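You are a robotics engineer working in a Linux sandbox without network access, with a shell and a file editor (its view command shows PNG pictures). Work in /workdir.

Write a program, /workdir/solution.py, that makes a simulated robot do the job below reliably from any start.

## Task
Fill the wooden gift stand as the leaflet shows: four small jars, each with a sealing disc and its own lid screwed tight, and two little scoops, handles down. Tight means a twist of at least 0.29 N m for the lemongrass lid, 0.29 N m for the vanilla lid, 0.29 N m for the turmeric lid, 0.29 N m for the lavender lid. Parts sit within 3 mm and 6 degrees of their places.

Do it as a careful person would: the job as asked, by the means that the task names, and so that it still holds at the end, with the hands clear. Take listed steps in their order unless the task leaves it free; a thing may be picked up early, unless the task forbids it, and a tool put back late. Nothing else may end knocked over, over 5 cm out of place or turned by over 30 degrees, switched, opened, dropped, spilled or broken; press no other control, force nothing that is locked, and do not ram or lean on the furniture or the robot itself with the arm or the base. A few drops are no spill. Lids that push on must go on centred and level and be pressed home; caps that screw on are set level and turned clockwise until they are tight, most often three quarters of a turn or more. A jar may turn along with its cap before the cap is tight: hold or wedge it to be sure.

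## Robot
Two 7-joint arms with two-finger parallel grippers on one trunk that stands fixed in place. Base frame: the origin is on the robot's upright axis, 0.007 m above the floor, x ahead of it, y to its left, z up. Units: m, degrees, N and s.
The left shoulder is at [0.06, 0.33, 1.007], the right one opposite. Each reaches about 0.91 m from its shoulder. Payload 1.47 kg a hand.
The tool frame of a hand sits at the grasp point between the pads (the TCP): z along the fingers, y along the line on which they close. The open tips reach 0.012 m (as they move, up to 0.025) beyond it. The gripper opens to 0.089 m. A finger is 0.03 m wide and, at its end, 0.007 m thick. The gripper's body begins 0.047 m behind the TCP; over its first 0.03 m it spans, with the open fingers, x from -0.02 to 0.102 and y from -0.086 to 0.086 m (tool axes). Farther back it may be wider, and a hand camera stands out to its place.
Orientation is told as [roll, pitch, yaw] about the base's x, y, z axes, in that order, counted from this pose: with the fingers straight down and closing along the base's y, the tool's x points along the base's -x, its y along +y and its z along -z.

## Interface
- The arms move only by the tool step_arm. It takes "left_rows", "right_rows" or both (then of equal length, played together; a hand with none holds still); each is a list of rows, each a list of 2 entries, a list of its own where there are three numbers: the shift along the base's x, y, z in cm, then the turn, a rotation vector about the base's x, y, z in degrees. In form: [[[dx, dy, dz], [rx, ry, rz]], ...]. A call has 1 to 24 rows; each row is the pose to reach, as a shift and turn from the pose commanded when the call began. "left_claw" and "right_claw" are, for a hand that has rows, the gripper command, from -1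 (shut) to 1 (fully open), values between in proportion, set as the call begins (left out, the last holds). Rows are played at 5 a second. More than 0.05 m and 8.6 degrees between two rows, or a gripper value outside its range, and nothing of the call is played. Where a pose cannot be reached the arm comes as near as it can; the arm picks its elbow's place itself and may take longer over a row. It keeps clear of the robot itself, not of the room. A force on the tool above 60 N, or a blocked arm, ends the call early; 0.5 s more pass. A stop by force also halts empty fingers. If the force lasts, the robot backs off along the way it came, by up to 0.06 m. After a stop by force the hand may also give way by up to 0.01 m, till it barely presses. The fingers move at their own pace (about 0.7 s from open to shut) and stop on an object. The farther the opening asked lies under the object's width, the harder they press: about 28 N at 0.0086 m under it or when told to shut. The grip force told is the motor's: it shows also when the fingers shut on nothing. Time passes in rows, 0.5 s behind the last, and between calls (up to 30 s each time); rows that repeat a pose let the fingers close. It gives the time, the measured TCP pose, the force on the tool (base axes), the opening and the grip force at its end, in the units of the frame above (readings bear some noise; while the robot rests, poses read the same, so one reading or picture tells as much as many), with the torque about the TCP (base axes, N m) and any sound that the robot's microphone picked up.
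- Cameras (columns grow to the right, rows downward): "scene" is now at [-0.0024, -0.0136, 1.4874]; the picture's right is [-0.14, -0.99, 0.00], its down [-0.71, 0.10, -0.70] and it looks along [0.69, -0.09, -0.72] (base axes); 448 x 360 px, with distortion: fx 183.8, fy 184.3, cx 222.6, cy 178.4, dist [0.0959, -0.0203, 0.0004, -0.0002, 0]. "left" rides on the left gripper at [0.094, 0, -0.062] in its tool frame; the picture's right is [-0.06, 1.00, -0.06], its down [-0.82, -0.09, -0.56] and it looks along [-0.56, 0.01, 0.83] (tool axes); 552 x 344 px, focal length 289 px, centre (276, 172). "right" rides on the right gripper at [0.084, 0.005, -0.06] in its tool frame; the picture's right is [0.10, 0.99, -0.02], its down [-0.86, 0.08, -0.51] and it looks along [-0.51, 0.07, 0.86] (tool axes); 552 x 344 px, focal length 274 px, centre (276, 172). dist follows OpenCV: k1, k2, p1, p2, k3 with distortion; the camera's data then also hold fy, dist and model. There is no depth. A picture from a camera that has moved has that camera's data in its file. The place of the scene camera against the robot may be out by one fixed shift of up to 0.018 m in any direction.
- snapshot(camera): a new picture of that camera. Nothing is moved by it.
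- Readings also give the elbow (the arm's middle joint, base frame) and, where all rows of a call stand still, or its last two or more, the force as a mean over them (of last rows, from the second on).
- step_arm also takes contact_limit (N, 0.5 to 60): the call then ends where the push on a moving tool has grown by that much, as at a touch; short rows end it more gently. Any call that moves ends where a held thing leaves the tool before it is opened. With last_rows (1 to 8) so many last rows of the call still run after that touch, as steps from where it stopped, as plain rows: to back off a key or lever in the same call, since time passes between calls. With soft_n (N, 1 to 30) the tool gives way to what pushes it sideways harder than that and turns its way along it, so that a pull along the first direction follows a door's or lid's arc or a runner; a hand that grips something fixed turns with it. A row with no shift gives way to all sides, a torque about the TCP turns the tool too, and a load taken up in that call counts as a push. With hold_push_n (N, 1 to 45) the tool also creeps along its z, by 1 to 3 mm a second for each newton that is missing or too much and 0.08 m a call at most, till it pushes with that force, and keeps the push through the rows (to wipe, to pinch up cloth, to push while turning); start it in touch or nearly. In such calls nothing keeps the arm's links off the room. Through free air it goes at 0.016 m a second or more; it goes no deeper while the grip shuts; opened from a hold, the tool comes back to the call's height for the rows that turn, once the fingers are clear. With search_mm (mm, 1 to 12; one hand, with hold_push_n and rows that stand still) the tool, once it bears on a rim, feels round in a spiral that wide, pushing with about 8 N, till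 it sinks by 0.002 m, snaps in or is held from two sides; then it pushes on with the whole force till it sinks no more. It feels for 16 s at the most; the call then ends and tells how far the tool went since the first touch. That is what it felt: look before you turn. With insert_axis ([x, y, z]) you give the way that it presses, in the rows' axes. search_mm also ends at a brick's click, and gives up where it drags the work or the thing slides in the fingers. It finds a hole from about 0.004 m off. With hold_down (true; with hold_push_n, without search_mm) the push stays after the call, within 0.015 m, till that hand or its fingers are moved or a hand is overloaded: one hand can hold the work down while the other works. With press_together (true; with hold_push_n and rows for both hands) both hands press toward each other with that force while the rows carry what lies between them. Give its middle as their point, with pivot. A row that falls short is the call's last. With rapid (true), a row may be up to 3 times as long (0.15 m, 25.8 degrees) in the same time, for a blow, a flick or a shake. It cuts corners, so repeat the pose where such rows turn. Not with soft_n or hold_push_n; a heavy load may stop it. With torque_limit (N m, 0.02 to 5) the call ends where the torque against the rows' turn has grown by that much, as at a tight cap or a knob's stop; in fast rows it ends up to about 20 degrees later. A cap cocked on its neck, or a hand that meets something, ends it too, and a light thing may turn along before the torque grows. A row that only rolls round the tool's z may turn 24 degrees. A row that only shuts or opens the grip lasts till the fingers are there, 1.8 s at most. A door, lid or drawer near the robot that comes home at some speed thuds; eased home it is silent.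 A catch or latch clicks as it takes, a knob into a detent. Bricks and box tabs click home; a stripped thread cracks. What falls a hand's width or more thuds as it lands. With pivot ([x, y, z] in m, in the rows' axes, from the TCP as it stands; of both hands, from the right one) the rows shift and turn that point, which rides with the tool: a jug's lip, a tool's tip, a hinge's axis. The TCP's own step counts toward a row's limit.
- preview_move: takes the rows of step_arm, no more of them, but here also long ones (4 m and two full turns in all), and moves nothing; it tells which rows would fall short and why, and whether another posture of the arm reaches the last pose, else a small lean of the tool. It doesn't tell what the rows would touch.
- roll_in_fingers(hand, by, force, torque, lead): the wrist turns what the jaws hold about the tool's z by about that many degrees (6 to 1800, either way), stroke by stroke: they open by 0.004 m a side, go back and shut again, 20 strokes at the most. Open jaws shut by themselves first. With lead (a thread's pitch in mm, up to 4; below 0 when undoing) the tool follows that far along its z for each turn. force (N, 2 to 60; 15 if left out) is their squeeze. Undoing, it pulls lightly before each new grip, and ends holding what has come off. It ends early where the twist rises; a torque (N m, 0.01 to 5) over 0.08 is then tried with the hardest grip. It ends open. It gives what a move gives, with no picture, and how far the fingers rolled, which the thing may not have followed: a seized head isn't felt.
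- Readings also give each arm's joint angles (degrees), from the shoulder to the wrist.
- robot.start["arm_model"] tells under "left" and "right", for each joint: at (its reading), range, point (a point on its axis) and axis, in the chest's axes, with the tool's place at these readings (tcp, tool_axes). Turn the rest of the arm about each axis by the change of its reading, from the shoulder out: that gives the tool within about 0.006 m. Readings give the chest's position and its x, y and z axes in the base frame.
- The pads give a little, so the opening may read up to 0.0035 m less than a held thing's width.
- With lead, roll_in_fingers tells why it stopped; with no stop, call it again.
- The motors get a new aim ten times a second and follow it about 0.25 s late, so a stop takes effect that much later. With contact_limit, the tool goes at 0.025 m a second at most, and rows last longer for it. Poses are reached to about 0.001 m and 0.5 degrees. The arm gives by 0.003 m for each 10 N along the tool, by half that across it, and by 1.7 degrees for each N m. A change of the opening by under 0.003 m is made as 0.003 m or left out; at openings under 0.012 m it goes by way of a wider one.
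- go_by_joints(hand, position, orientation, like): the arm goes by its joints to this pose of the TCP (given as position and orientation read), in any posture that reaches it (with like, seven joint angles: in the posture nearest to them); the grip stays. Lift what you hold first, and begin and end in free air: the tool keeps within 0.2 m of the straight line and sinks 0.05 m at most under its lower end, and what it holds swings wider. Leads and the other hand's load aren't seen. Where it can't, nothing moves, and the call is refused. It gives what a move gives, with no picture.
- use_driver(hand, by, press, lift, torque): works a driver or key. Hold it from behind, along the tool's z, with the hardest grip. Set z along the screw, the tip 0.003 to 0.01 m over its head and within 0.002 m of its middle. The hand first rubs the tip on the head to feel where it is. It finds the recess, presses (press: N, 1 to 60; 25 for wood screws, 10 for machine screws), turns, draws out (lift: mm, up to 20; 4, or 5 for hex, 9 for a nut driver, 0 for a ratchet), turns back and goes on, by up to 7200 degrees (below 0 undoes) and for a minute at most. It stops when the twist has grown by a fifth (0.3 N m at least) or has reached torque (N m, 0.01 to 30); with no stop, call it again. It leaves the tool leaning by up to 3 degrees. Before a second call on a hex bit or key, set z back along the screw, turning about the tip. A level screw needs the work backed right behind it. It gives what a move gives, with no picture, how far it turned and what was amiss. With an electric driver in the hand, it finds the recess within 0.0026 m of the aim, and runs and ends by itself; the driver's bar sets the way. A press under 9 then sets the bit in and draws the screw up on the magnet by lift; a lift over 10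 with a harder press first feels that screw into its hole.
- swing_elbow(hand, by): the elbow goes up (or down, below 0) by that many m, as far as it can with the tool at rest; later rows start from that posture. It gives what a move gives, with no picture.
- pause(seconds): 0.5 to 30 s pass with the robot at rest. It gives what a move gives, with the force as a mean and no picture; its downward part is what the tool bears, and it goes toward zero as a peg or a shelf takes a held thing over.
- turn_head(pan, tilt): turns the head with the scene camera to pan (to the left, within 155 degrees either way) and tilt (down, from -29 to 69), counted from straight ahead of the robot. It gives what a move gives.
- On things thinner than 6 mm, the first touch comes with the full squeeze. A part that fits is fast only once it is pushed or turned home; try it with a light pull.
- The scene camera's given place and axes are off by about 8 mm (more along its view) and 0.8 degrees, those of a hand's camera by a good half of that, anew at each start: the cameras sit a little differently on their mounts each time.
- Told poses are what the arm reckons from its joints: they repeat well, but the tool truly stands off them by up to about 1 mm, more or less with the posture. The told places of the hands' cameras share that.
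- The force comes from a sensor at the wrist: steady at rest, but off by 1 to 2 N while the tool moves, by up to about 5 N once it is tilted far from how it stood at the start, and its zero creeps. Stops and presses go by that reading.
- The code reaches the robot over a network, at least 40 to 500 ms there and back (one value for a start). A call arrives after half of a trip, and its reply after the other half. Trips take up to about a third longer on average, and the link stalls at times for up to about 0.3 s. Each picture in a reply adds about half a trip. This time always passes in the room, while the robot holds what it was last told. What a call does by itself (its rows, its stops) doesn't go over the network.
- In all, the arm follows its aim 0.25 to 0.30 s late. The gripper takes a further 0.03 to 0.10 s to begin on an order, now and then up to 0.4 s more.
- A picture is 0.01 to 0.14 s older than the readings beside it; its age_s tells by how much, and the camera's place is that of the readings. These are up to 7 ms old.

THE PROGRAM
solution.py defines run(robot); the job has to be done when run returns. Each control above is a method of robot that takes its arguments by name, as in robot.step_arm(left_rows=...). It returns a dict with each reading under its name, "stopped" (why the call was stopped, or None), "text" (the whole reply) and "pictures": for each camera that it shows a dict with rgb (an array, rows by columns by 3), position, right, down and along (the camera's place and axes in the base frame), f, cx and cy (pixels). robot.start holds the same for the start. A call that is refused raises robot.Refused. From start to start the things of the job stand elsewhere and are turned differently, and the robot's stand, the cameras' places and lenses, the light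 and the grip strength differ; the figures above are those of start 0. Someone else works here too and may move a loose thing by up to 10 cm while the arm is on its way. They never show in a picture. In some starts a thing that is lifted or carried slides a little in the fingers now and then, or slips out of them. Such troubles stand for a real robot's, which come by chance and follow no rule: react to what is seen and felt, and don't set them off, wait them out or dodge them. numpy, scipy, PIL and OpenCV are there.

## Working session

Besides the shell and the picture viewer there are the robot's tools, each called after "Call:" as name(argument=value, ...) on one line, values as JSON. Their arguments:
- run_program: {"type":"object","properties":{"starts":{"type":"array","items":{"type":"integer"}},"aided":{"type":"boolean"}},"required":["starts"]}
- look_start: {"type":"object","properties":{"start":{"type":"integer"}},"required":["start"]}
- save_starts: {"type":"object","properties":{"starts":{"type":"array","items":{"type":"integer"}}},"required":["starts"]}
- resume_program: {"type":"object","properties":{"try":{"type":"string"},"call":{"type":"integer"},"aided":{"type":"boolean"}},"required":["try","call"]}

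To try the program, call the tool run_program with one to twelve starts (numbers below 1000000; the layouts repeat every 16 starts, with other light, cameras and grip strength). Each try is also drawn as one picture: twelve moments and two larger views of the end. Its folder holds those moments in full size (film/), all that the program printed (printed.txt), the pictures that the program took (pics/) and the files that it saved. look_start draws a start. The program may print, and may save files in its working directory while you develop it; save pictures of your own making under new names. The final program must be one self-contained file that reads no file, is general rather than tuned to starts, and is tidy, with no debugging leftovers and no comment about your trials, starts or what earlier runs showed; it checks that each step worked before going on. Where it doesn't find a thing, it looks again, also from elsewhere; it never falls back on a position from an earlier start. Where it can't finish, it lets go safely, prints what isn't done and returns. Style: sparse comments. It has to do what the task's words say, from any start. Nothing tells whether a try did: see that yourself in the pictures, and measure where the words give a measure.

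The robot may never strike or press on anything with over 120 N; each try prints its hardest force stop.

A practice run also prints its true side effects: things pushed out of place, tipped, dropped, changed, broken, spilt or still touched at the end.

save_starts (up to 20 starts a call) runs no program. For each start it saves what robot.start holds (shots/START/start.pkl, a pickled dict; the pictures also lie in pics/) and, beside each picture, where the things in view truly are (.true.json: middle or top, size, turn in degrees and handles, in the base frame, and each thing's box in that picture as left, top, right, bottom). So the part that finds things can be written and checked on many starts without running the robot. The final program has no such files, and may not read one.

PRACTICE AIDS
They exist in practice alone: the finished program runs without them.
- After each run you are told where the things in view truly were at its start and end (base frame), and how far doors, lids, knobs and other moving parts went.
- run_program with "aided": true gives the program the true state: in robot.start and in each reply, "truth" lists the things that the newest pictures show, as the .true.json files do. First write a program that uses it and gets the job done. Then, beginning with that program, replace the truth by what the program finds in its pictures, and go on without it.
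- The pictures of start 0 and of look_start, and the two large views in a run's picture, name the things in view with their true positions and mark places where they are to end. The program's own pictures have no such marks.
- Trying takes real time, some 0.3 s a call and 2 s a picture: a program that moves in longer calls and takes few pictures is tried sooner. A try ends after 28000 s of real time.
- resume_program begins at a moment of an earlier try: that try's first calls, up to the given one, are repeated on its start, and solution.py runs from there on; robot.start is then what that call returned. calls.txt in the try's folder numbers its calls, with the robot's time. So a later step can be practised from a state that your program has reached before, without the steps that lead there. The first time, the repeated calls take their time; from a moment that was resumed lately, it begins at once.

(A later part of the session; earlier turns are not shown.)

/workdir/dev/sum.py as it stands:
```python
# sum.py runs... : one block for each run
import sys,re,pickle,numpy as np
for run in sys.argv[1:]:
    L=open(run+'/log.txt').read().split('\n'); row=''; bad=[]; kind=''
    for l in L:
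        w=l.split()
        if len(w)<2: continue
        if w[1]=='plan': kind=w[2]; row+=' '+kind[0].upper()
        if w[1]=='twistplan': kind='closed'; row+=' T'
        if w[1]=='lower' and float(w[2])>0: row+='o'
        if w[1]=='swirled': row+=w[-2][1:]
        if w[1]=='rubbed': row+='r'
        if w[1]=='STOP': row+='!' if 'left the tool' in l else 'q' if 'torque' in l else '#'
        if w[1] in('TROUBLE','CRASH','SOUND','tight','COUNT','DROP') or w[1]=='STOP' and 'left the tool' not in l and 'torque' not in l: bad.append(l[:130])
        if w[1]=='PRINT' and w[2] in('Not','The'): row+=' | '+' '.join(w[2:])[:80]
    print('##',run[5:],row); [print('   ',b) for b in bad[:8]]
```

Call:
run_program(starts=[64,65,66,67,68,69,70,71,72,73,74,75], aided=false)

```text
start 64: the program ran to its end; ended at 1339 s after 629 calls; force stops 0; side effects: none; picture: runs/027_start64/film.png
truly, at the start (base frame, m): gift stand middle [0.559, -0.079, 0.902], turned -101.0 degrees; small lemongrass jar middle [0.653, 0.252, 0.924], turned 29.0 degrees; sealing disc middle [0.529, -0.284, 0.905], turned -179.0 degrees; small vanilla jar middle [0.597, 0.147, 0.924], turned -115.0 degrees; sealing disc middle [0.529, -0.352, 0.905], turned -179.0 degrees; small turmeric jar middle [0.522, 0.179, 0.924], turned -84.0 degrees; sealing disc middle [0.53, -0.42, 0.905], turned -179.0 degrees; small lavender jar middle [0.53, 0.281, 0.924], turned 40.0 degrees; sealing disc middle [0.531, -0.489, 0.905], turned -179.0 degrees; little wooden scoop middle [0.497, 0.116, 0.936], turned -65.0 degrees; little wooden scoop middle [0.653, 0.08, 0.928], turned -167.0 degrees; lemongrass lid middle [0.622, -0.344, 0.907], turned 14.0 degrees; vanilla lid middle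 [0.633, -0.416, 0.907], turned 44.0 degrees; turmeric lid middle [0.596, -0.497, 0.907], turned 14.0 degrees; lavender lid middle [0.595, -0.279, 0.907], turned -58.0 degrees; jar board middle [0.556, 0.188, 0.901], turned -103.0 degrees
truly, at the end (base frame, m): gift stand middle [0.563, -0.079, 0.902], turned -101.0 degrees; small lemongrass jar middle [0.613, -0.046, 0.922], turned -87.0 degrees; small vanilla jar middle [0.596, -0.13, 0.922], turned 164.0 degrees; small turmeric jar middle [0.53, -0.03, 0.922], turned -137.0 degrees; small lavender jar middle [0.512, -0.113, 0.922], turned -153.0 degrees; little wooden scoop middle [0.584, 0.023, 0.932], turned -75.0 degrees; little wooden scoop middle [0.543, -0.182, 0.932], turned 163.0 degrees; lemongrass lid middle [0.613, -0.046, 0.942], turned 50.0 degrees; vanilla lid middle [0.596, -0.13, 0.942], turned 42.0 degrees; turmeric lid middle [0.53, -0.03, 0.942], turned 41.0 degrees; lavender lid middle [0.512, -0.113, 0.942], turned -81.0 degrees; jar leaflet middle [0.583, 0.53, 1.025], turned -92.0 degrees; lid board middle [0.571, -0.386, 0.897], turned -89.0 degrees; jar board middle [0.556, 0.188, 0.901], turned -103.0 degrees
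truly, parts that move: tare key slides from 0 (shut) to 2 (open) mm: -0 at the start, -0 to -0 on the way, -0 at the end

start 65: the program ran to its end; ended at 1317 s after 648 calls; force stops 0; side effects: none; picture: runs/027_start65/film.png
truly, at the start (base frame, m): gift stand middle [0.578, -0.015, 0.904], turned -89.0 degrees; small lemongrass jar middle [0.525, 0.297, 0.926], turned 99.0 degrees; sealing disc middle [0.51, -0.236, 0.907], turned -166.0 degrees; small vanilla jar middle [0.6, 0.32, 0.926], turned -64.0 degrees; sealing disc middle [0.528, -0.309, 0.907], turned -166.0 degrees; small turmeric jar middle [0.479, 0.232, 0.926], turned -94.0 degrees; sealing disc middle [0.547, -0.383, 0.907], turned -166.0 degrees; small lavender jar middle [0.577, 0.211, 0.926], turned 103.0 degrees; sealing disc middle [0.566, -0.456, 0.907], turned -166.0 degrees; little wooden scoop middle [0.495, 0.168, 0.938], turned 117.0 degrees; little wooden scoop middle [0.599, 0.151, 0.938], turned 133.0 degrees; lemongrass lid middle [0.579, -0.207, 0.909], turned 110.0 degrees; vanilla lid middle [0.646, -0.43, 0.909], turned -60.0 degrees; turmeric lid middle [0.619, -0.364, 0.909], turned 110.0 degrees; lavender lid middle [0.609, -0.278, 0.909], turned 52.0 degrees; jar board middle [0.554, 0.232, 0.903], turned -88.0 degrees
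truly, at the end (base frame, m): gift stand middle [0.578, -0.014, 0.904], turned -89.0 degrees; small lemongrass jar middle [0.62, 0.029, 0.924], turned 16.0 degrees; small vanilla jar middle [0.622, -0.056, 0.924], turned -107.0 degrees; small turmeric jar middle [0.534, 0.027, 0.924], turned 173.0 degrees; small lavender jar middle [0.537, -0.057, 0.924], turned 45.0 degrees; little wooden scoop middle [0.576, 0.091, 0.934], turned 107.0 degrees; little wooden scoop middle [0.58, -0.119, 0.934], turned 113.0 degrees; lemongrass lid middle [0.62, 0.029, 0.944], turned 131.0 degrees; vanilla lid middle [0.622, -0.056, 0.944], turned -57.0 degrees; turmeric lid middle [0.534, 0.027, 0.944], turned 155.0 degrees; lavender lid middle [0.537, -0.057, 0.944], turned 84.0 degrees; jar leaflet middle [0.585, 0.572, 1.027], turned -88.0 degrees; lid board middle [0.574, -0.337, 0.899], turned -76.0 degrees; jar board middle [0.554, 0.232, 0.903], turned -88.0 degrees
truly, parts that move: power key slides from 0 (shut) to 2 (open) mm: -0 at the start, -0 to -0 on the way, -0 at the end

start 66: the program ran to its end; ended at 1155 s after 629 calls; force stops 0; side effects: none; picture: runs/027_start66/film.png
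truly, at the start (base frame, m): gift stand middle [0.581, -0.164, 0.905], turned -97.0 degrees; small lemongrass jar middle [0.531, 0.15, 0.927], turned -144.0 degrees; sealing disc middle [0.524, -0.35, 0.909], turned 160.0 degrees; small vanilla jar middle [0.518, 0.054, 0.927], turned 129.0 degrees; sealing disc middle [0.499, -0.418, 0.909], turned 160.0 degrees; small turmeric jar middle [0.651, 0.159, 0.927], turned -92.0 degrees; sealing disc middle [0.475, -0.485, 0.909], turned 160.0 degrees; small lavender jar middle [0.603, 0.081, 0.927], turned 175.0 degrees; sealing disc middle [0.451, -0.552, 0.909], turned 160.0 degrees; little wooden scoop middle [0.587, -0.012, 0.939], turned 2.0 degrees; little wooden scoop middle [0.62, -0.013, 0.939], turned -109.0 degrees; lemongrass lid middle [0.554, -0.504, 0.911], turned 13.0 degrees; vanilla lid middle [0.516, -0.576, 0.911], turned 65.0 degrees; turmeric lid middle [0.597, -0.448, 0.911], turned 167.0 degrees; lavender lid middle [0.597, -0.373, 0.911], turned 138.0 degrees; lid board middle [0.527, -0.466, 0.9], turned -110.0 degrees
truly, at the end (base frame, m): gift stand middle [0.583, -0.163, 0.905], turned -97.0 degrees; small lemongrass jar middle [0.63, -0.126, 0.925], turned 150.0 degrees; small vanilla jar middle [0.619, -0.21, 0.925], turned 26.0 degrees; small turmeric jar middle [0.546, -0.115, 0.925], turned 149.0 degrees; small lavender jar middle [0.535, -0.2, 0.925], turned 98.0 degrees; little wooden scoop middle [0.57, -0.267, 0.935], turned 22.0 degrees; little wooden scoop middle [0.596, -0.058, 0.935], turned -109.0 degrees; lemongrass lid middle [0.63, -0.126, 0.945], turned -15.0 degrees; vanilla lid middle [0.619, -0.21, 0.945], turned 67.0 degrees; turmeric lid middle [0.546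, -0.115, 0.945], turned 99.0 degrees; lavender lid middle [0.535, -0.2, 0.945], turned 123.0 degrees; jar leaflet middle [0.634, 0.447, 1.028], turned -97.0 degrees; lid board middle [0.527, -0.466, 0.9], turned -110.0 degrees

start 67: the program ran to its end; ended at 1363 s after 636 calls; force stops 0; side effects: none; picture: runs/027_start67/film.png
truly, at the start (base frame, m): gift stand middle [0.652, 0.076, 0.9], turned -87.0 degrees; small lemongrass jar middle [0.718, 0.336, 0.922], turned 19.0 degrees; sealing disc middle [0.595, -0.131, 0.903], turned -176.0 degrees; small vanilla jar middle [0.602, 0.322, 0.922], turned -45.0 degrees; sealing disc middle [0.599, -0.201, 0.903], turned -176.0 degrees; small turmeric jar middle [0.75, 0.407, 0.922], turned 142.0 degrees; sealing disc middle [0.604, -0.272, 0.903], turned -176.0 degrees; small lavender jar middle [0.637, 0.404, 0.922], turned 108.0 degrees; sealing disc middle [0.609, -0.342, 0.903], turned -176.0 degrees; little wooden scoop middle [0.688, 0.239, 0.934], turned -86.0 degrees; little wooden scoop middle [0.761, 0.253, 0.926], turned 82.0 degrees; lemongrass lid middle [0.673, -0.125, 0.905], turned -169.0 degrees; vanilla lid middle [0.7, -0.339, 0.905], turned -100.0 degrees; turmeric lid middle [0.69, -0.268, 0.905], turned -96.0 degrees; lavender lid middle [0.671, -0.195, 0.905], turned -79.0 degrees
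truly, at the end (base frame, m): gift stand middle [0.653, 0.077, 0.9], turned -87.0 degrees; small lemongrass jar middle [0.694, 0.122, 0.92], turned -58.0 degrees; small vanilla jar middle [0.698, 0.037, 0.92], turned -121.0 degrees; small turmeric jar middle [0.608, 0.116, 0.92], turned -8.0 degrees; small lavender jar middle [0.614, 0.032, 0.92], turned 23.0 degrees; little wooden scoop middle [0.66, -0.028, 0.93], turned -106.0 degrees; little wooden scoop middle [0.648, 0.182, 0.93], turned 73.0 degrees; lemongrass lid middle [0.694, 0.122, 0.94], turned 135.0 degrees; vanilla lid middle [0.698, 0.037, 0.94], turned -83.0 degrees; turmeric lid middle [0.608, 0.116, 0.94], turned -43.0 degrees; lavender lid middle [0.614, 0.032, 0.94], turned -83.0 degrees; jar board middle [0.661, 0.347, 0.899], turned -97.0 degrees
truly, parts that move: power key slides from 0 (shut) to 2 (open) mm: -0 at the start, -0 to -0 on the way, -0 at the end; tare key slides from 0 (shut) to 2 (open) mm: -0 at the start, -0 to -0 on the way, -0 at the end

start 68: the program ran to its end; ended at 1462 s after 671 calls; force stops 0; side effects: none; picture: runs/027_start68/film.png
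truly, at the start (base frame, m): gift stand middle [0.677, 0.101, 0.901], turned -88.0 degrees; small lemongrass jar middle [0.632, 0.417, 0.923], turned 175.0 degrees; sealing disc middle [0.607, -0.094, 0.905], turned -170.0 degrees; small vanilla jar middle [0.585, 0.331, 0.923], turned 77.0 degrees; sealing disc middle [0.618, -0.159, 0.905], turned -170.0 degrees; small turmeric jar middle [0.711, 0.432, 0.923], turned 9.0 degrees; sealing disc middle [0.629, -0.224, 0.905], turned -170.0 degrees; small lavender jar middle [0.677, 0.352, 0.923], turned -170.0 degrees; sealing disc middle [0.64, -0.29, 0.905], turned -170.0 degrees; little wooden scoop middle [0.555, 0.246, 0.927], turned 49.0 degrees; little wooden scoop middle [0.694, 0.268, 0.935], turned -96.0 degrees; lemongrass lid middle [0.681, -0.081, 0.906], turned 3.0 degrees; vanilla lid middle [0.702, -0.219, 0.906], turned -152.0 degrees; turmeric lid middle [0.731, -0.285, 0.906], turned 57.0 degrees; lavender lid middle [0.692, -0.147, 0.906], turned 136.0 degrees; jar lid middle [0.812, -0.645, 0.899], turned 34.0 degrees
truly, at the end (base frame, m): gift stand middle [0.683, 0.103, 0.901], turned -88.0 degrees; small lemongrass jar middle [0.725, 0.146, 0.921], turned -17.0 degrees; small vanilla jar middle [0.727, 0.061, 0.921], turned -16.0 degrees; small turmeric jar middle [0.639, 0.143, 0.921], turned -62.0 degrees; small lavender jar middle [0.642, 0.058, 0.921], turned 110.0 degrees; little wooden scoop middle [0.68, 0.207, 0.931], turned 38.0 degrees; little wooden scoop middle [0.686, -0.003, 0.931], turned -116.0 degrees; lemongrass lid middle [0.725, 0.146, 0.942], turned 6.0 degrees; vanilla lid middle [0.727, 0.061, 0.942], turned -148.0 degrees; turmeric lid middle [0.639, 0.143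, 0.942], turned 90.0 degrees; lavender lid middle [0.642, 0.058, 0.942], turned 78.0 degrees; jar board middle [0.656, 0.353, 0.9], turned -93.0 degrees
truly, parts that move: tare key slides from 0 (shut) to 2 (open) mm: -0 at the start, -0 to -0 on the way, -0 at the end; power key slides from 0 (shut) to 2 (open) mm: -0 at the start, -0 to -0 on the way, -0 at the end

start 69: the program ran to its end; ended at 1135 s after 627 calls; force stops 0; side effects: none; picture: runs/027_start69/film.png
truly, at the start (base frame, m): gift stand middle [0.624, -0.044, 0.907], turned -88.0 degrees; small lemongrass jar middle [0.558, 0.178, 0.929], turned -117.0 degrees; sealing disc middle [0.59, -0.224, 0.911], turned -177.0 degrees; small vanilla jar middle [0.675, 0.177, 0.929], turned 140.0 degrees; sealing disc middle [0.594, -0.298, 0.911], turned -177.0 degrees; small turmeric jar middle [0.693, 0.273, 0.929], turned 68.0 degrees; sealing disc middle [0.598, -0.371, 0.911], turned -177.0 degrees; small lavender jar middle [0.597, 0.269, 0.929], turned 81.0 degrees; sealing disc middle [0.602, -0.445, 0.911], turned -177.0 degrees; little wooden scoop middle [0.618, 0.117, 0.941], turned 38.0 degrees; little wooden scoop middle [0.601, 0.209, 0.941], turned -125.0 degrees; lemongrass lid middle [0.657, -0.215, 0.912], turned -87.0 degrees; vanilla lid middle [0.707, -0.444, 0.912], turned -100.0 degrees; turmeric lid middle [0.668, -0.38, 0.912], turned -97.0 degrees; lavender lid middle [0.677, -0.301, 0.912], turned 121.0 degrees; jar leaflet middle [0.608, 0.558, 1.03], turned -87.0 degrees
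truly, at the end (base frame, m): gift stand middle [0.625, -0.045, 0.907], turned -88.0 degrees; small lemongrass jar middle [0.665, -0.001, 0.927], turned 158.0 degrees; small vanilla jar middle [0.668, -0.086, 0.927], turned 102.0 degrees; small turmeric jar middle [0.58, -0.003, 0.927], turned -52.0 degrees; small lavender jar middle [0.583, -0.088, 0.927], turned -110.0 degrees; little wooden scoop middle [0.627, -0.149, 0.937], turned 18.0 degrees; little wooden scoop middle [0.621, 0.06, 0.937], turned -145.0 degrees; lemongrass lid middle [0.665, -0.001, 0.947], turned -103.0 degrees; vanilla lid middle [0.668, -0.086, 0.947], turned -101.0 degrees; turmeric lid middle [0.58, -0.003, 0.947], turned -60.0 degrees; lavender lid middle [0.583, -0.088, 0.947], turned 113.0 degrees; jar leaflet middle [0.608, 0.558, 1.03], turned -87.0 degrees; lid board middle [0.634, -0.333, 0.902], turned -87.0 degrees
truly, parts that move: power key slides from 0 (shut) to 2 (open) mm: -0 at the start, -0 to -0 on the way, -0 at the end

start 70: the program ran to its end; ended at 1538 s after 729 calls; force stops 0; side effects: none; picture: runs/027_start70/film.png
truly, at the start (base frame, m): gift stand middle [0.653, 0.075, 0.916], turned -82.0 degrees; small lemongrass jar middle [0.591, 0.414, 0.938], turned -33.0 degrees; sealing disc middle [0.577, -0.106, 0.919], turned -173.0 degrees; small vanilla jar middle [0.699, 0.333, 0.938], turned -134.0 degrees; sealing disc middle [0.586, -0.173, 0.919], turned -173.0 degrees; small turmeric jar middle [0.587, 0.316, 0.938], turned 10.0 degrees; sealing disc middle [0.594, -0.24, 0.919], turned -173.0 degrees; small lavender jar middle [0.67, 0.41, 0.938], turned -145.0 degrees; sealing disc middle [0.603, -0.307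, 0.919], turned -173.0 degrees; little wooden scoop middle [0.573, 0.245, 0.95], turned -96.0 degrees; little wooden scoop middle [0.589, 0.23, 0.95], turned -177.0 degrees; lemongrass lid middle [0.689, -0.302, 0.921], turned 131.0 degrees; vanilla lid middle [0.644, -0.097, 0.921], turned 10.0 degrees; turmeric lid middle [0.66, -0.239, 0.921], turned -74.0 degrees; lavender lid middle [0.664, -0.163, 0.921], turned -101.0 degrees; lid board middle [0.629, -0.202, 0.911], turned -83.0 degrees
truly, at the end (base frame, m): gift stand middle [0.657, 0.077, 0.916], turned -82.0 degrees; small lemongrass jar middle [0.693, 0.125, 0.936], turned -84.0 degrees; small vanilla jar middle [0.705, 0.04, 0.936], turned 165.0 degrees; small turmeric jar middle [0.609, 0.113, 0.936], turned -30.0 degrees; small lavender jar middle [0.621, 0.028, 0.936], turned 97.0 degrees; little wooden scoop middle [0.643, 0.18, 0.946], turned -104.0 degrees; little wooden scoop middle [0.672, -0.027, 0.946], turned -167.0 degrees; lemongrass lid middle [0.693, 0.125, 0.956], turned 162.0 degrees; vanilla lid middle [0.705, 0.04, 0.956], turned -25.0 degrees; turmeric lid middle [0.609, 0.113, 0.956], turned -30.0 degrees; lavender lid middle [0.621, 0.028, 0.956], turned -59.0 degrees; jar board middle [0.637, 0.332, 0.915], turned -89.0 degrees; jar leaflet middle [0.626, 0.684, 1.039], turned -88.0 degrees
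truly, parts that move: power key slides from 0 (shut) to 2 (open) mm: -0 at the start, -0 to -0 on the way, -0 at the end

start 71: the program ran to its end; ended at 1264 s after 676 calls; force stops 0; side effects: none; picture: runs/027_start71/film.png
truly, at the start (base frame, m): gift stand middle [0.601, -0.16, 0.912], turned -87.0 degrees; small lemongrass jar middle [0.694, 0.086, 0.934], turned -41.0 degrees; sealing disc middle [0.589, -0.342, 0.916], turned 171.0 degrees; small vanilla jar middle [0.595, 0.158, 0.934], turned 178.0 degrees; sealing disc middle [0.579, -0.408, 0.916], turned 171.0 degrees; small turmeric jar middle [0.689, 0.156, 0.934], turned 14.0 degrees; sealing disc middle [0.569, -0.474, 0.916], turned 171.0 degrees; small lavender jar middle [0.56, 0.096, 0.934], turned -20.0 degrees; sealing disc middle [0.559, -0.54, 0.916], turned 171.0 degrees; little wooden scoop middle [0.534, 0.0, 0.938], turned 168.0 degrees; little wooden scoop middle [0.668, -0.003, 0.946], turned 160.0 degrees; lemongrass lid middle [0.661, -0.351, 0.918], turned -50.0 degrees; vanilla lid middle [0.663, -0.568, 0.918], turned -82.0 degrees; turmeric lid middle [0.649, -0.5, 0.918], turned -161.0 degrees; lavender lid middle [0.677, -0.421, 0.918], turned 173.0 degrees; jar leaflet middle [0.661, 0.439, 1.036], turned -96.0 degrees
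truly, at the end (base frame, m): gift stand middle [0.602, -0.159, 0.912], turned -87.0 degrees; small lemongrass jar middle [0.643, -0.115, 0.932], turned -117.0 degrees; small vanilla jar middle [0.647, -0.2, 0.932], turned 78.0 degrees; small turmeric jar middle [0.557, -0.119, 0.932], turned -120.0 degrees; small lavender jar middle [0.562, -0.203, 0.932], turned -154.0 degrees; little wooden scoop middle [0.597, -0.055, 0.942], turned 168.0 degrees; little wooden scoop middle [0.607, -0.264, 0.942], turned 130.0 degrees; lemongrass lid middle [0.643, -0.115, 0.953], turned -26.0 degrees; vanilla lid middle [0.647, -0.2, 0.953], turned -66.0 degrees; turmeric lid middle [0.557, -0.119, 0.953], turned -137.0 degrees; lavender lid middle [0.562, -0.203, 0.953], turned 161.0 degrees; jar leaflet middle [0.661, 0.439, 1.036], turned -96.0 degrees; lid board middle [0.616, -0.448, 0.907], turned -99.0 degrees
truly, parts that move: power key slides from 0 (shut) to 2 (open) mm: -0 at the start, -0 to -0 on the way, -0 at the end

start 72: the program ran to its end; ended at 1253 s after 646 calls; force stops 0; side effects: none; picture: runs/027_start72/film.png
truly, at the start (base frame, m): gift stand middle [0.55, 0.069, 0.902], turned -86.0 degrees; small lemongrass jar middle [0.597, 0.394, 0.924], turned -119.0 degrees; sealing disc middle [0.494, -0.111, 0.905], turned -179.0 degrees; small vanilla jar middle [0.491, 0.306, 0.924], turned 138.0 degrees; sealing disc middle [0.495, -0.177, 0.905], turned -179.0 degrees; small turmeric jar middle [0.571, 0.311, 0.924], turned -149.0 degrees; sealing disc middle [0.496, -0.243, 0.905], turned -179.0 degrees; small lavender jar middle [0.524, 0.397, 0.924], turned -115.0 degrees; sealing disc middle [0.498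, -0.309, 0.905], turned -179.0 degrees; little wooden scoop middle [0.508, 0.226, 0.936], turned -133.0 degrees; little wooden scoop middle [0.438, 0.253, 0.928], turned 125.0 degrees; lemongrass lid middle [0.575, -0.255, 0.907], turned -80.0 degrees; vanilla lid middle [0.584, -0.103, 0.907], turned -152.0 degrees; turmeric lid middle [0.563, -0.328, 0.907], turned -116.0 degrees; lavender lid middle [0.578, -0.186, 0.907], turned 139.0 degrees; lid board middle [0.535, -0.209, 0.897], turned -89.0 degrees
truly, at the end (base frame, m): gift stand middle [0.554, 0.072, 0.902], turned -86.0 degrees; small lemongrass jar middle [0.593, 0.116, 0.922], turned 139.0 degrees; small vanilla jar middle [0.599, 0.032, 0.922], turned 59.0 degrees; small turmeric jar middle [0.508, 0.111, 0.922], turned 127.0 degrees; small lavender jar middle [0.514, 0.026, 0.922], turned 127.0 degrees; little wooden scoop middle [0.561, -0.032, 0.932], turned -153.0 degrees; little wooden scoop middle [0.546, 0.177, 0.932], turned 115.0 degrees; lemongrass lid middle [0.593, 0.116, 0.942], turned -133.0 degrees; vanilla lid middle [0.599, 0.032, 0.942], turned 172.0 degrees; turmeric lid middle [0.508, 0.111, 0.942], turned -153.0 degrees; lavender lid middle [0.514, 0.026, 0.942], turned 94.0 degrees; jar board middle [0.558, 0.327, 0.901], turned -86.0 degrees; jar leaflet middle [0.524, 0.67, 1.025], turned -88.0 degrees; lid board middle [0.535, -0.209, 0.897], turned -89.0 degrees
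truly, parts that move: power key slides from 0 (shut) to 2 (open) mm: -0 at the start, -0 to -0 on the way, -0 at the end

start 73: the program ran to its end; ended at 1187 s after 658 calls; force stops 0; side effects: none; picture: runs/027_start73/film.png
truly, at the start (base frame, m): gift stand middle [0.511, 0.03, 0.905], turned -87.0 degrees; small lemongrass jar middle [0.503, 0.256, 0.927], turned -101.0 degrees; sealing disc middle [0.49, -0.15, 0.909], turned -178.0 degrees; small vanilla jar middle [0.491, 0.351, 0.927], turned -106.0 degrees; sealing disc middle [0.493, -0.224, 0.909], turned -178.0 degrees; small turmeric jar middle [0.57, 0.277, 0.927], turned 18.0 degrees; sealing disc middle [0.495, -0.299, 0.909], turned -178.0 degrees; small lavender jar middle [0.583, 0.343, 0.927], turned 134.0 degrees; sealing disc middle [0.498, -0.373, 0.909], turned -178.0 degrees; little wooden scoop middle [0.459, 0.191, 0.939], turned -93.0 degrees; little wooden scoop middle [0.583, 0.185, 0.939], turned -100.0 degrees; lemongrass lid middle [0.58, -0.208, 0.911], turned 62.0 degrees; vanilla lid middle [0.582, -0.305, 0.911], turned -84.0 degrees; turmeric lid middle [0.616, -0.403, 0.907], turned -116.0 degrees; lavender lid middle [0.557, -0.142, 0.911], turned -70.0 degrees; lid board middle [0.532, -0.26, 0.9], turned -88.0 degrees
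truly, at the end (base frame, m): gift stand middle [0.516, 0.031, 0.905], turned -88.0 degrees; small lemongrass jar middle [0.557, 0.074, 0.925], turned -140.0 degrees; small vanilla jar middle [0.559, -0.011, 0.925], turned 145.0 degrees; small turmeric jar middle [0.472, 0.071, 0.925], turned -114.0 degrees; small lavender jar middle [0.474, -0.014, 0.925], turned 10.0 degrees; little wooden scoop middle [0.512, 0.136, 0.935], turned -103.0 degrees; little wooden scoop middle [0.519, -0.074, 0.935], turned -120.0 degrees; lemongrass lid middle [0.557, 0.074, 0.946], turned 106.0 degrees; vanilla lid middle [0.559, -0.011, 0.945], turned -98.0 degrees; turmeric lid middle [0.472, 0.071, 0.946], turned -75.0 degrees; lavender lid middle [0.474, -0.014, 0.945], turned -93.0 degrees; jar leaflet middle [0.522, 0.631, 1.029], turned -88.0 degrees; jar board middle [0.528, 0.284, 0.904], turned -88.0 degrees; lid board middle [0.532, -0.26, 0.9], turned -88.0 degrees
truly, parts that move: power key slides from 0 (shut) to 2 (open) mm: -0 at the start, -0 to -0 on the way, -0 at the end; tare key slides from 0 (shut) to 2 (open) mm: -0 at the start, -0 to -0 on the way, -0 at the end

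start 74: the program ran to its end; ended at 1299 s after 633 calls; force stops 0; side effects: none; picture: runs/027_start74/film.png
truly, at the start (base frame, m): gift stand middle [0.667, -0.141, 0.906], turned -95.0 degrees; small lemongrass jar middle [0.604, 0.134, 0.928], turned -151.0 degrees; sealing disc middle [0.585, -0.31, 0.91], turned 173.0 degrees; small vanilla jar middle [0.611, 0.214, 0.928], turned -157.0 degrees; sealing disc middle [0.577, -0.374, 0.91], turned 173.0 degrees; small turmeric jar middle [0.715, 0.106, 0.928], turned 103.0 degrees; sealing disc middle [0.568, -0.439, 0.91], turned 173.0 degrees; small lavender jar middle [0.731, 0.186, 0.928], turned -41.0 degrees; sealing disc middle [0.56, -0.503, 0.91], turned 173.0 degrees; little wooden scoop middle [0.645, 0.039, 0.94], turned 114.0 degrees; little wooden scoop middle [0.708, 0.047, 0.94], turned -98.0 degrees; lemongrass lid middle [0.655, -0.385, 0.912], turned -21.0 degrees; vanilla lid middle [0.653, -0.314, 0.912], turned -122.0 degrees; turmeric lid middle [0.68, -0.557, 0.908], turned 44.0 degrees; lavender lid middle [0.642, -0.467, 0.912], turned -50.0 degrees; jar board middle [0.679, 0.135, 0.905], turned -98.0 degrees
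truly, at the end (base frame, m): gift stand middle [0.673, -0.141, 0.906], turned -95.0 degrees; small lemongrass jar middle [0.718, -0.102, 0.926], turned -169.0 degrees; small vanilla jar middle [0.711, -0.186, 0.926], turned 72.0 degrees; small turmeric jar middle [0.633, -0.094, 0.926], turned 76.0 degrees; small lavender jar middle [0.627, -0.179, 0.926], turned -167.0 degrees; little wooden scoop middle [0.664, -0.245, 0.937], turned 134.0 degrees; little wooden scoop middle [0.682, -0.036, 0.937], turned -118.0 degrees; lemongrass lid middle [0.718, -0.102, 0.947], turned 10.0 degrees; vanilla lid middle [0.711, -0.186, 0.947], turned -164.0 degrees; turmeric lid middle [0.633, -0.094, 0.947], turned 80.0 degrees; lavender lid middle [0.627, -0.179, 0.947], turned -57.0 degrees; lid board middle [0.611, -0.412, 0.901], turned -97.0 degrees; jar leaflet middle [0.707, 0.472, 1.03], turned -96.0 degrees
truly, parts that move: power key slides from 0 (shut) to 2 (open) mm: -0 at the start, -0 to -0 on the way, -0 at the end; tare key slides from 0 (shut) to 2 (open) mm: -0 at the start, -0 to -0 on the way, -0 at the end

start 75: the program ran to its end; ended at 1313 s after 671 calls; force stops 0; side effects: none; picture: runs/027_start75/film.png
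truly, at the start (base frame, m): gift stand middle [0.594, -0.083, 0.913], turned -99.0 degrees; small lemongrass jar middle [0.643, 0.117, 0.935], turned -146.0 degrees; sealing disc middle [0.546, -0.309, 0.916], turned -175.0 degrees; small vanilla jar middle [0.689, 0.206, 0.935], turned -171.0 degrees; sealing disc middle [0.552, -0.382, 0.916], turned -175.0 degrees; small turmeric jar middle [0.56, 0.164, 0.935], turned 51.0 degrees; sealing disc middle [0.559, -0.454, 0.916], turned -175.0 degrees; small lavender jar middle [0.617, 0.217, 0.935], turned -57.0 degrees; sealing disc middle [0.565, -0.527, 0.916], turned -175.0 degrees; little wooden scoop middle [0.534, 0.083, 0.947], turned -5.0 degrees; little wooden scoop middle [0.589, 0.108, 0.947], turned 141.0 degrees; lemongrass lid middle [0.635, -0.448, 0.918], turned 23.0 degrees; vanilla lid middle [0.622, -0.303, 0.918], turned -108.0 degrees; turmeric lid middle [0.629, -0.375, 0.918], turned -48.0 degrees; lavender lid middle [0.636, -0.531, 0.918], turned 3.0 degrees; jar board middle [0.619, 0.165, 0.912], turned -99.0 degrees
truly, at the end (base frame, m): gift stand middle [0.596, -0.082, 0.913], turned -99.0 degrees; small lemongrass jar middle [0.645, -0.046, 0.933], turned 87.0 degrees; small vanilla jar middle [0.631, -0.13, 0.933], turned 61.0 degrees; small turmeric jar middle [0.56, -0.032, 0.933], turned -24.0 degrees; small lavender jar middle [0.547, -0.117, 0.933], turned -159.0 degrees; little wooden scoop middle [0.579, -0.185, 0.943], turned -26.0 degrees; little wooden scoop middle [0.613, 0.022, 0.943], turned 121.0 degrees; lemongrass lid middle [0.645, -0.046, 0.953], turned 27.0 degrees; vanilla lid middle [0.631, -0.13, 0.953], turned -125.0 degrees; turmeric lid middle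 [0.56, -0.032, 0.953], turned 7.0 degrees; lavender lid middle [0.547, -0.117, 0.953], turned 20.0 degrees; lid board middle [0.594, -0.415, 0.908], turned -85.0 degrees; jar leaflet middle [0.664, 0.507, 1.036], turned -95.0 degrees
truly, parts that move: power key slides from 0 (shut) to 2 (open) mm: -0 at the start, -0 to -0 on the way, -0 at the end; tare key slides from 0 (shut) to 2 (open) mm: -0 at the start, -0 to -0 on the way, -0 at the end
```

```bash
cd /workdir && python3 dev/sum.py runs/027_* && cat dev/margins.py | head -30 && python3 dev/margins.py runs/027_* ; ls runs/027_start64 | head -60 | tr '\n' ' '
```

```text
## 027_start64  J J J J D167] D!193] D218] D244]r Loo L L L T T T T S S | The stand is filled.
## 027_start65  J J J J D169] D194] D!223] D248] Loooo L Lo L T T T T S S | The stand is filled.
## 027_start66  J J J J D167] D192] D217] D!243] L Lo L L T T T T S S | The stand is filled.
## 027_start67  J J J J D179] D!205] D230] D255] Lo L L L T T T T S S | The stand is filled.
## 027_start68  J J J J D!167] D!193] D219] D244] Lo Lo Lo L! L T T T T S S | The stand is filled.
    [402] TROUBLE vanilla lid the lid slipped out of the fingers
## 027_start69  J J J J D169] D194] D219] D244] L L L L T T T T S S | The stand is filled.
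## 027_start70  J J J J J! J D229] D254] D!281] D306] L Lo L L T T! T T T S S | The stand is filled.
    [93] TROUBLE lemongrass jar the jar does not lie still
    [165] TROUBLE vanilla jar the jar slipped out of the fingers
    [544] TROUBLE tightening the lemongrass lid the closed jar slipped out of the fingers
## 027_start71  J J J J D!171] D196] D!223]r D257] L Lo L L T T T T S S | The stand is filled.
## 027_start72  J J J J D167] D!!!!!209] D234] D259] L L Lo L T T T T S S | The stand is filled.
## 027_start73  J J J J D!!176] D201] D226] D251] L Lo Loo Lo T T T T S S | The stand is filled.
## 027_start74  J J J J D169] D!195] D!221] D247] L L L L T T T T S S | The stand is filled.
## 027_start75  J J J J J D206] D232] D257] D!286] L L Lo Lo T T T T S S | The stand is filled.
    [99] TROUBLE lemongrass jar the jar is not in the fingers as it should be
# margins.py runs... : lowest scores of each check
import sys,re,collections,numpy as np
d=collections.defaultdict(list)
for r in sys.argv[1:]:
    kind=''
    for l in open(r+'/log.txt'):
        l=l.replace('closed jar','closed'); w=l.split()
        if len(w)<3: continue
        f=[float(x) for x in re.findall(r'(?<![\d\[])-?\d\.\d{4}\b',l)]; t=r.split('start')[1]+w[0]
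        if w[1]=='plan': kind=w[2]
        if w[1]=='twistplan': kind='closed'
        if not f: continue
        if w[1]=='take': d['near '+w[2]].append((f[0],t)); d['exact '+w[2]].append((f[1],t))
        if w[1] in('survey','inspect'): d[w[1]+' '+w[2]].append((f[0],t))
        if w[1] in('under',): d[w[1]+' for '+kind].append((f[0],t))
        if w[1]=='follow': d['follow '+kind].append((max(f[:2]),t))
        if w[1] in('track','refound','spot_stand'): d[w[1]].append((f[0],t))
        if w[1]=='speckle': d[w[1]].append((-f[0],t))
for k,v in sorted(d.items()):
    v=sorted(x for x in v if x[0]!=0); print(f'{k:15s} n{len(v):4d} med {v[len(v)//2][0]:.2f} 5% {v[len(v)//20][0]:.2f} low',' '.join(f'{a:.2f}@{b}' for a,b in v[:3]))
exact closed    n  49 med 0.94 5% 0.75 low 0.67@66[549] 0.73@66[513] 0.75@66[473]
exact disc      n  48 med 1.00 5% 1.00 low 0.97@66[178] 0.99@69[230] 1.00@64[153]
exact jar       n  51 med 0.78 5% 0.70 low 0.34@70[93] 0.68@75[124] 0.70@72[86]
exact lid       n  49 med 0.97 5% 0.84 low 0.77@70[407] 0.81@65[356] 0.84@71[359]
exact scoop     n  24 med 0.97 5% 0.82 low 0.79@66[587] 0.82@71[634] 0.83@64[610]
follow closed   n 146 med 0.74 5% 0.47 low 0.44@66[440] 0.44@66[442] 0.44@66[518]
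follow disc     n 144 med 0.60 5% 0.35 low 0.28@66[238] 0.32@66[189] 0.33@66[187]
follow jar      n 147 med 0.78 5% 0.60 low 0.34@75[99] 0.41@72[91] 0.48@72[93]
follow lid      n 145 med 0.75 5% 0.56 low 0.51@66[308] 0.53@66[261] 0.53@66[395]
inspect closed  n  49 med 0.93 5% 0.73 low 0.69@66[582] 0.72@66[544] 0.73@66[468]
inspect disc    n  50 med 0.94 5% 0.83 low 0.76@70[260] 0.81@71[177] 0.83@71[263]
inspect jar     n  48 med 0.73 5% 0.65 low 0.59@67[160] 0.61@73[149] 0.65@68[147]
inspect lid     n  48 med 0.93 5% 0.85 low 0.79@66[385] 0.85@65[397] 0.85@70[356]
inspect scoop   n  24 med 0.97 5% 0.79 low 0.67@71[652] 0.79@72[645] 0.87@65[624]
near closed     n  49 med 0.97 5% 0.90 low 0.87@75[555] 0.88@66[513] 0.90@64[519]
near disc       n  48 med 1.00 5% 1.00 low 1.00@64[153] 1.00@64[178] 1.00@64[204]
near jar        n  51 med 0.92 5% 0.63 low 0.57@74[132] 0.62@67[76] 0.63@73[132]
near lid        n  49 med 0.99 5% 0.88 low 0.85@66[346] 0.88@74[347] 0.88@70[407]
near scoop      n  24 med 0.96 5% 0.83 low 0.82@71[657] 0.83@68[629] 0.83@75[652]
refound         n   5 med 0.98 5% 0.96 low 0.96@70[168] 0.97@70[96] 0.98@75[106]
speckle         n 119 med -0.03 5% -0.12 low -0.15@68[51] -0.14@74[53] -0.13@66[52]
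spot_stand      n  17 med 0.83 5% 0.77 low 0.77@75[7] 0.79@71[6] 0.79@73[7]
survey disc     n  60 med 0.99 5% 0.93 low 0.86@66[52] 0.89@74[53] 0.92@75[52]
survey jar      n  55 med 0.81 5% 0.72 low 0.57@70[188] 0.69@70[66] 0.72@75[119]
survey lid      n  61 med 0.96 5% 0.88 low 0.84@68[412] 0.85@74[53] 0.87@71[51]
survey scoop    n  34 med 0.93 5% 0.80 low 0.79@69[60] 0.80@66[59] 0.83@65[60]
track           n 435 med 0.97 5% 0.85 low 0.66@75[305] 0.68@75[441] 0.70@69[397]
under for disc  n  48 med 0.97 5% 0.72 low 0.66@73[246] 0.68@67[250] 0.72@69[239]
under for lid   n  48 med 1.00 5% 0.88 low 0.71@71[366] 0.81@71[320] 0.88@65[363]
calls.txt ck_0.pkl ck_103.pkl ck_126.pkl ck_148.pkl ck_173.pkl ck_199.pkl ck_224.pkl ck_259.pkl ck_307.pkl ck_352.pkl ck_396.pkl ck_441.pkl ck_478.pkl ck_514.pkl ck_548.pkl ck_582.pkl ck_59.pkl ck_605.pkl ck_628.pkl ck_81.pkl data.pkl film film.png log.txt mycalls.txt pics printed.txt solution.py 
```

View /workdir/runs/027_start70/film.png

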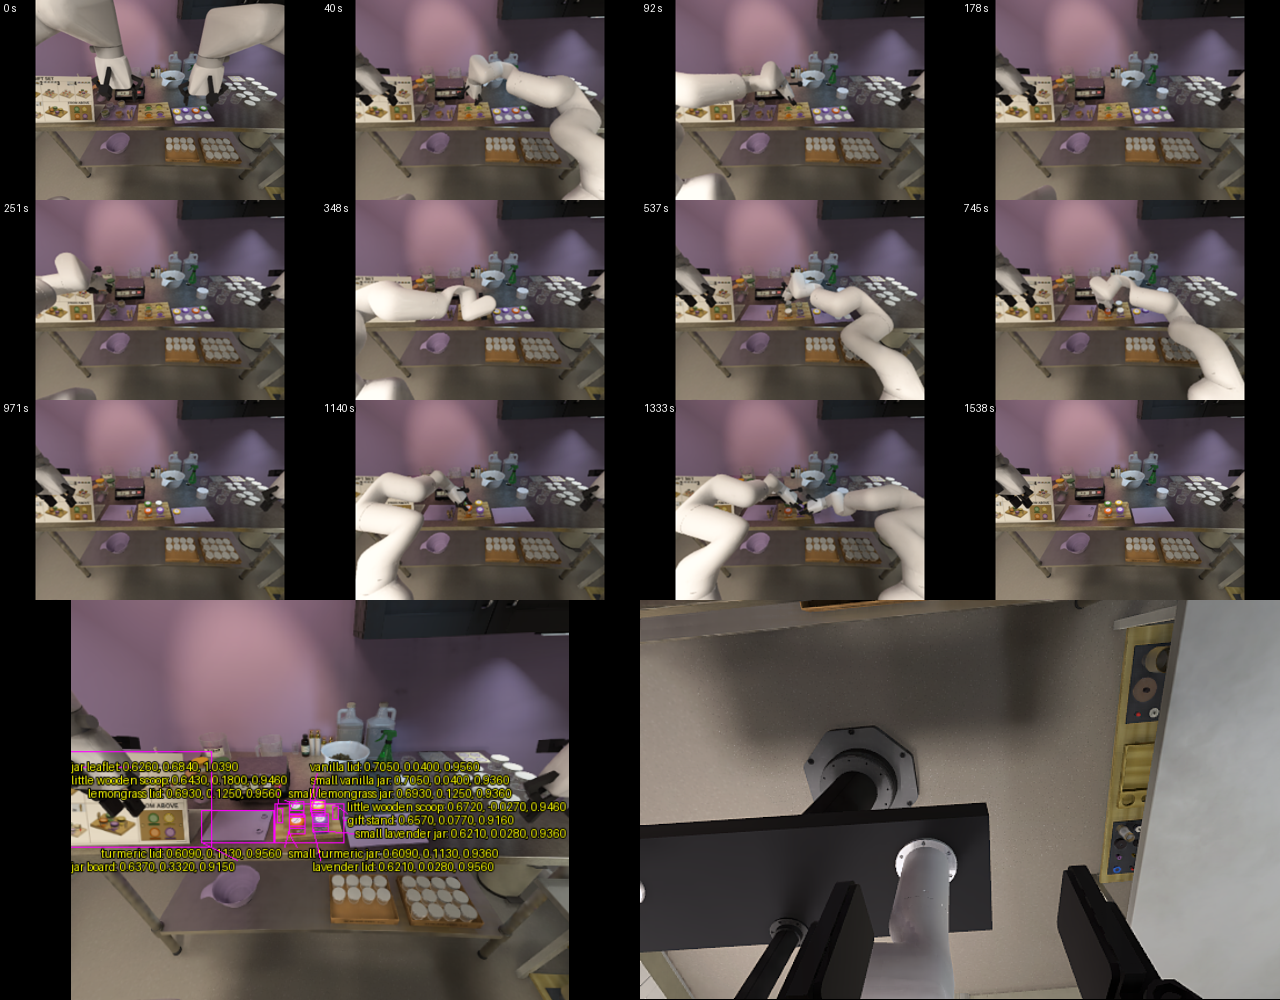

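```bash
cd /workdir && grep -E '^\[51\]' runs/027_start68/log.txt | head -20; echo; grep -E '^\[53\]' runs/027_start74/log.txt | head; echo; awk -F'[][]' '$2>=84 && $2<=128' runs/027_start75/log.txt | cut -c1-170; echo; awk -F'[][]' '$2>=86 && $2<=118' runs/027_start70/log.txt | cut -c1-170; cat dev/pic.py
```

```text
[51] speckle 0.0185
[51] speckle 0.0213
[51] speckle 0.0179
[51] speckle 0.0183
[51] speckle 0.1545
[51] speckle 0.0998
[51] survey disc  0.9802 0 
[51] survey disc  0.9798 1 
[51] survey disc  0.9779 0 
[51] survey disc  0.9777 1 
[51] survey lid vanilla 0.9807 1 
[51] survey lid turmeric 0.9803 0 
[51] survey lid lemongrass 0.9616 1 
[51] survey lid lavender 0.9004 2 

[53] speckle 0.0174
[53] speckle 0.0187
[53] speckle 0.0221
[53] speckle 0.0191
[53] speckle 0.1401
[53] survey disc  0.9886 1 
[53] survey disc  0.9885 0 
[53] survey disc  0.9561 0 
[53] survey disc  0.8917 0 
[53] survey lid turmeric 0.9888 9 

[87] track 0.9872 [-0.  -0.1  0. ] -0.0000 
[87] examine 0.7994 0.8056 0.7131 0.6493 10
[87] inspect jar 0.8056 [ 0.8  0.2 -0. ] 0.0000 
[87] == lemongrass jar
[87] plan jar lemongrass left 15 0 -30 0.0000 0.8000 clear 10.5000
[92] free -0.0389 1.8000 1.5000
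[92] take jar 0.8611 0.7545 0.0000 
[97] follow 0.7803 [-1.5  0.3 -2. ]
[97] load jar 
[99] follow 0.3363 [-1.1 -0.  -9. ]
[99] TROUBLE lemongrass jar the jar is not in the fingers as it should be
[99] PRINT lemongrass jar: the jar is not in the fingers as it should be
[99] == lemongrass jar
[106] spot_stand 0.8417
[106] refound 0.9818 
[112] speckle 0.0144
[112] speckle 0.0214
[112] speckle 0.0222
[112] speckle 0.0181
[112] survey disc  0.9869 0 
[112] survey disc  0.9862 0 
[112] survey disc  0.9854 0 
[112] survey disc  0.9316 0 
[112] survey lid vanilla 0.9802 1 
[112] survey lid turmeric 0.9777 1 
[112] survey lid lemongrass 0.9625 1 
[112] survey lid lavender 0.9482 0 
[119] survey jar lemongrass 0.7940 0 
[119] survey jar lavender 0.7528 0 
[119] survey jar vanilla 0.7170 0 
[119] survey scoop  0.9363 0 
[119] survey scoop  0.8328 0 
[119] plan jar lemongrass left 15 20 -50 0.0000 1.0000 clear 12.0000
[124] free -0.0297 1.2000 1.1000
[124] take jar 0.9653 0.6781 0.0000 

[88] track 0.9755 [-0.1  0.   0. ] -0.0000 
[88] examine 0.8163 0.8403 0.6886 0.8125 1
[88] inspect jar 0.8403 [ 0.5 -0.8 -0.8] 0.0000 
[88] == lemongrass jar
[88] plan jar lemongrass left 20 20 -20 0.0000 1.4000 clear 8.8000
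[93] free 0.0212 1.9000 1.3000
[93] take jar 0.9861 0.3357 0.0000 
[93] TROUBLE lemongrass jar the jar does not lie still
[93] PRINT lemongrass jar: the jar does not lie still
[93] == lemongrass jar
[96] spot_stand 0.8410
[96] refound 0.9750 
[102] speckle 0.0209
[102] speckle 0.0177
[102] speckle 0.0168
[102] speckle 0.0169
[102] speckle 0.1239
[102] survey disc  0.9923 1 
[102] survey disc  0.9921 1 
[102] survey disc  0.9737 1 
[102] survey disc  0.9552 1 
[102] survey lid turmeric 0.9842 1 
[102] survey lid vanilla 0.9839 1 
[102] survey lid lemongrass 0.9654 0 
[102] survey lid lavender 0.9426 4 
[109] survey jar vanilla 0.8728 0 
[109] survey jar lemongrass 0.8335 0 
[109] survey jar lavender 0.8093 0 
[109] survey scoop  0.9279 0 
[109] survey scoop  0.9183 0 
[109] plan jar lemongrass left 20 0 0 0.0000 0.4000 clear 18.8000
[114] free 0.0600 1.1000 1.7000
[114] take jar 0.9583 0.8113 0.0000 
# pic.py out half run:call[:name] ...  crops about the nearest true thing
from off import *
out,half=sys.argv[1],float(sys.argv[2]); ims=[]; C={}
for a in sys.argv[3:]:
    run,n,*nm=a.split(':'); D=C.get(run) or C.setdefault(run,Data('/workdir/runs/'+run)); i=min(range(len(D.d['pics'])),key=lambda i:abs(D.d['pics'][i]['n']-int(n))); v=D.view(i)
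    c=v.tool[0]+v.tool[1]@[0,0,0.025]
    if nm and nm[0]=='full': im=cv2.resize(img(v),(513,320))
    else:
        if nm:
            g=v.place+0.15*v.axes[:,2]; c=np.array(min([x for x in v.truth if x['name'].endswith(nm[0])],key=lambda x:np.linalg.norm(x['centre']-(c+g)/2))['centre'])
        im,_=crop(v,c,half,320)
    im=np.ascontiguousarray(im[::-1,::-1]); cv2.putText(im,f'{run[-7:]}:{v.n}',(3,12),0,0.45,(0,255,255)); ims.append(im)
tile(ims,min(len(ims),4 if ims[0].shape[1]<400 else 3),out)
```

```bash
cd /workdir && cat dev/off.py && cd dev && python3 pic.py /workdir/tmp/p1.png 0.05 027_start75:90 027_start75:92 027_start75:97 027_start75:99 027_start70:91 027_start70:93 027_start72:91 027_start72:93; grep -nE '^(9[0-9]|10[0-5]) ' ../runs/027_start75/mycalls.txt | cut -c1-220
```

```text
import pickle,sys,glob,importlib,numpy as np,cv2
sys.path.insert(0,'/workdir/dev')
from lib import *
import lib
np.set_printoptions(precision=4,suppress=True,linewidth=200)
class FakeRobot:
    def __init__(s,start): s.start=start
class Data:
        s.path=path; d=s.d=pickle.load(open(path+'/data.pkl','rb')); s.extra=d['extra'] or {}; s.tags=s.extra.get('tags')
        if 'stand' in s.extra: s.stand=Stand(*s.extra['stand'])
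        s.truth=d['pics'][0]['truth']; s.known=d['known']
    def view(s,i):
        p=s.d['pics'][i]; a=Arm(FakeRobot(dict(s.d['start'],pictures={p['side']:p['pic']})),dict(p['state']),p['side']); a.camera_fix=s.extra.get(p['side'],np.zeros(6))
        v=View(a,dict(p['pic'],rgb=cv2.imdecode(p['pic']['rgb'],1))); v.i=i; v.n=p['n']; v.truth=p['truth']; return v
    def views(s,pref): return [s.view(i) for i,t in enumerate(s.tags) if t.startswith(pref)]
    def things(s,key): return [x for x in s.truth if key(x['name'])]
def foot(x): return np.array([*x['centre'][:2],x['foot_top_z'][0]])
def img(v): return np.ascontiguousarray(np.clip(v.rgb,0,255).astype(np.uint8)[...,::-1])
def tile(ims,cols,out,sc=1):
    ims=[cv2.resize(i,None,fx=sc,fy=sc,interpolation=cv2.INTER_CUBIC if sc>1 else cv2.INTER_AREA) for i in ims]
    H=max(i.shape[0] for i in ims);W=max(i.shape[1] for i in ims)
    ims=[np.pad(i,((0,H-i.shape[0]),(0,W-i.shape[1]),(0,0))) for i in ims]
    while len(ims)%cols: ims.append(ims[0]*0)
    cv2.imwrite(out,np.vstack([np.hstack(ims[i:i+cols]) for i in range(0,len(ims),cols)]))
def crop(v,point,half,size,im=None):
    c=v.project(point); r=half*v.focal/np.linalg.norm(point-v.place); k=size/2/r
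    M=np.array([[k,0,size/2-k*c[0]],[0,k,size/2-k*c[1]]])
    out=cv2.warpAffine(img(v) if im is None else im,M,(size,size),flags=cv2.INTER_CUBIC)
    return out,(lambda P: (v.project(P)@M[:,:2].T+M[:,2]))
def draw(im,pts,col,closed=True): cv2.polylines(im,[np.round(pts*16).astype(np.int32)],closed,col,1,cv2.LINE_AA,4)
RUNS=['runs/011_start4']+[f'runs/012_start{s}' for s in (0,2,3,5,6,7,9,10,11,12,13,14)]
134:90 snap left #35
135:91 206.2 l  [3] [0.6402, 0.1179, 0.9995] [0.1, 14.9, 179.8] F[0.3, 0.0, 0.0] T0.0 w0.0669/0.0 q[-21, 26, 53, 92, -31, 61, 40]   
136:92 snap left #36
139:93 208.8 l  [2] [0.6402, 0.1178, 1.0008] [0.1, 15.0, 179.8] F[0.1, 0.2, -0.2] T0.0 w0.0669/0.0 q[-21, 26, 53, 92, -31, 61, 39]   
140:94 211.7 l  [4, 11] [0.6396, 0.1179, 0.9547] [0.1, 15.0, 179.8] F[0.2, 0.1, -0.2] T0.0 w0.0669/0.0 q[-20, 28, 51, 97, -34, 54, 42]   
141:95 213.2 l  [2, -1.0] [0.6396, 0.1179, 0.9548] [0.1, 15.0, 179.8] F[0.4, 0.1, -0.1] T0.01 w0.0539/27.5 q[-20, 28, 51, 97, -34, 54, 42]   
142:96 215.4 l  [7] [0.6397, 0.1175, 0.9803] [0.1, 15.0, 179.8] F[0.1, 0.2, -1.6] T-0.01 w0.0539/27.8 q[-20, 26, 52, 95, -32, 58, 40]   
143:97 snap left #37
146:98 219.6 l  [15] [0.5809, -0.0127, 1.0265] [-0.1, 14.8, 150.2] F[0.1, 0.3, -1.3] T-0.01 w0.0532/27.1 q[-13, 29, 61, 88, -31, 64, 22]   
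147:99 snap left #38
152:100 223.6 l  [14] [0.6406, 0.1175, 1.0065] [-0.3, 15.0, 179.7] F[0.1, 0.3, -1.4] T-0.01 w0.0532/27.1 q[-21, 26, 53, 91, -31, 62, 39]   
153:101 229.3 l  [3, 24] [0.6416, 0.1172, 0.9627] [-0.2, 14.9, 179.7] F[-0.1, 0.2, 0.0] T-0.01 w0.0532/26.8 q[-20, 28, 51, 96, -34, 56, 41]  row 24 (left hand): the force on the tool changed by as much as was asked; the 
154:102 230.7 l  [2, 0.506] [0.6406, 0.1177, 0.9624] [-0.2, 14.9, 179.7] F[0.2, 0.1, -0.1] T0.0 w0.0669/0.2 q[-20, 27, 51, 96, -34, 56, 41]   
155:103 232.8 l  [7] [0.6413, 0.1173, 1.0068] [-0.2, 14.9, 179.7] F[0.1, 0.2, -0.2] T-0.01 w0.0669/0.0 q[-20, 25, 52, 91, -30, 62, 39]   
156:104 236.1 l  [13] [0.3599, 0.4106, 1.2174] [0.0, 5.1, -179.8] F[0.3, 0.1, -0.1] T0.0 w0.0669/0.0 q[-43, -30, 16, 103, 10, 102, -26]   
157:105 240.0 r  [11] [0.5393, -0.0626, 1.1519] [-0.1, 28.0, 179.9] F[0.7, -0.2, -0.5] T0.02 w0.0889/0.1 q[23, -4, 11, 100, -17, 61, 40]   
```

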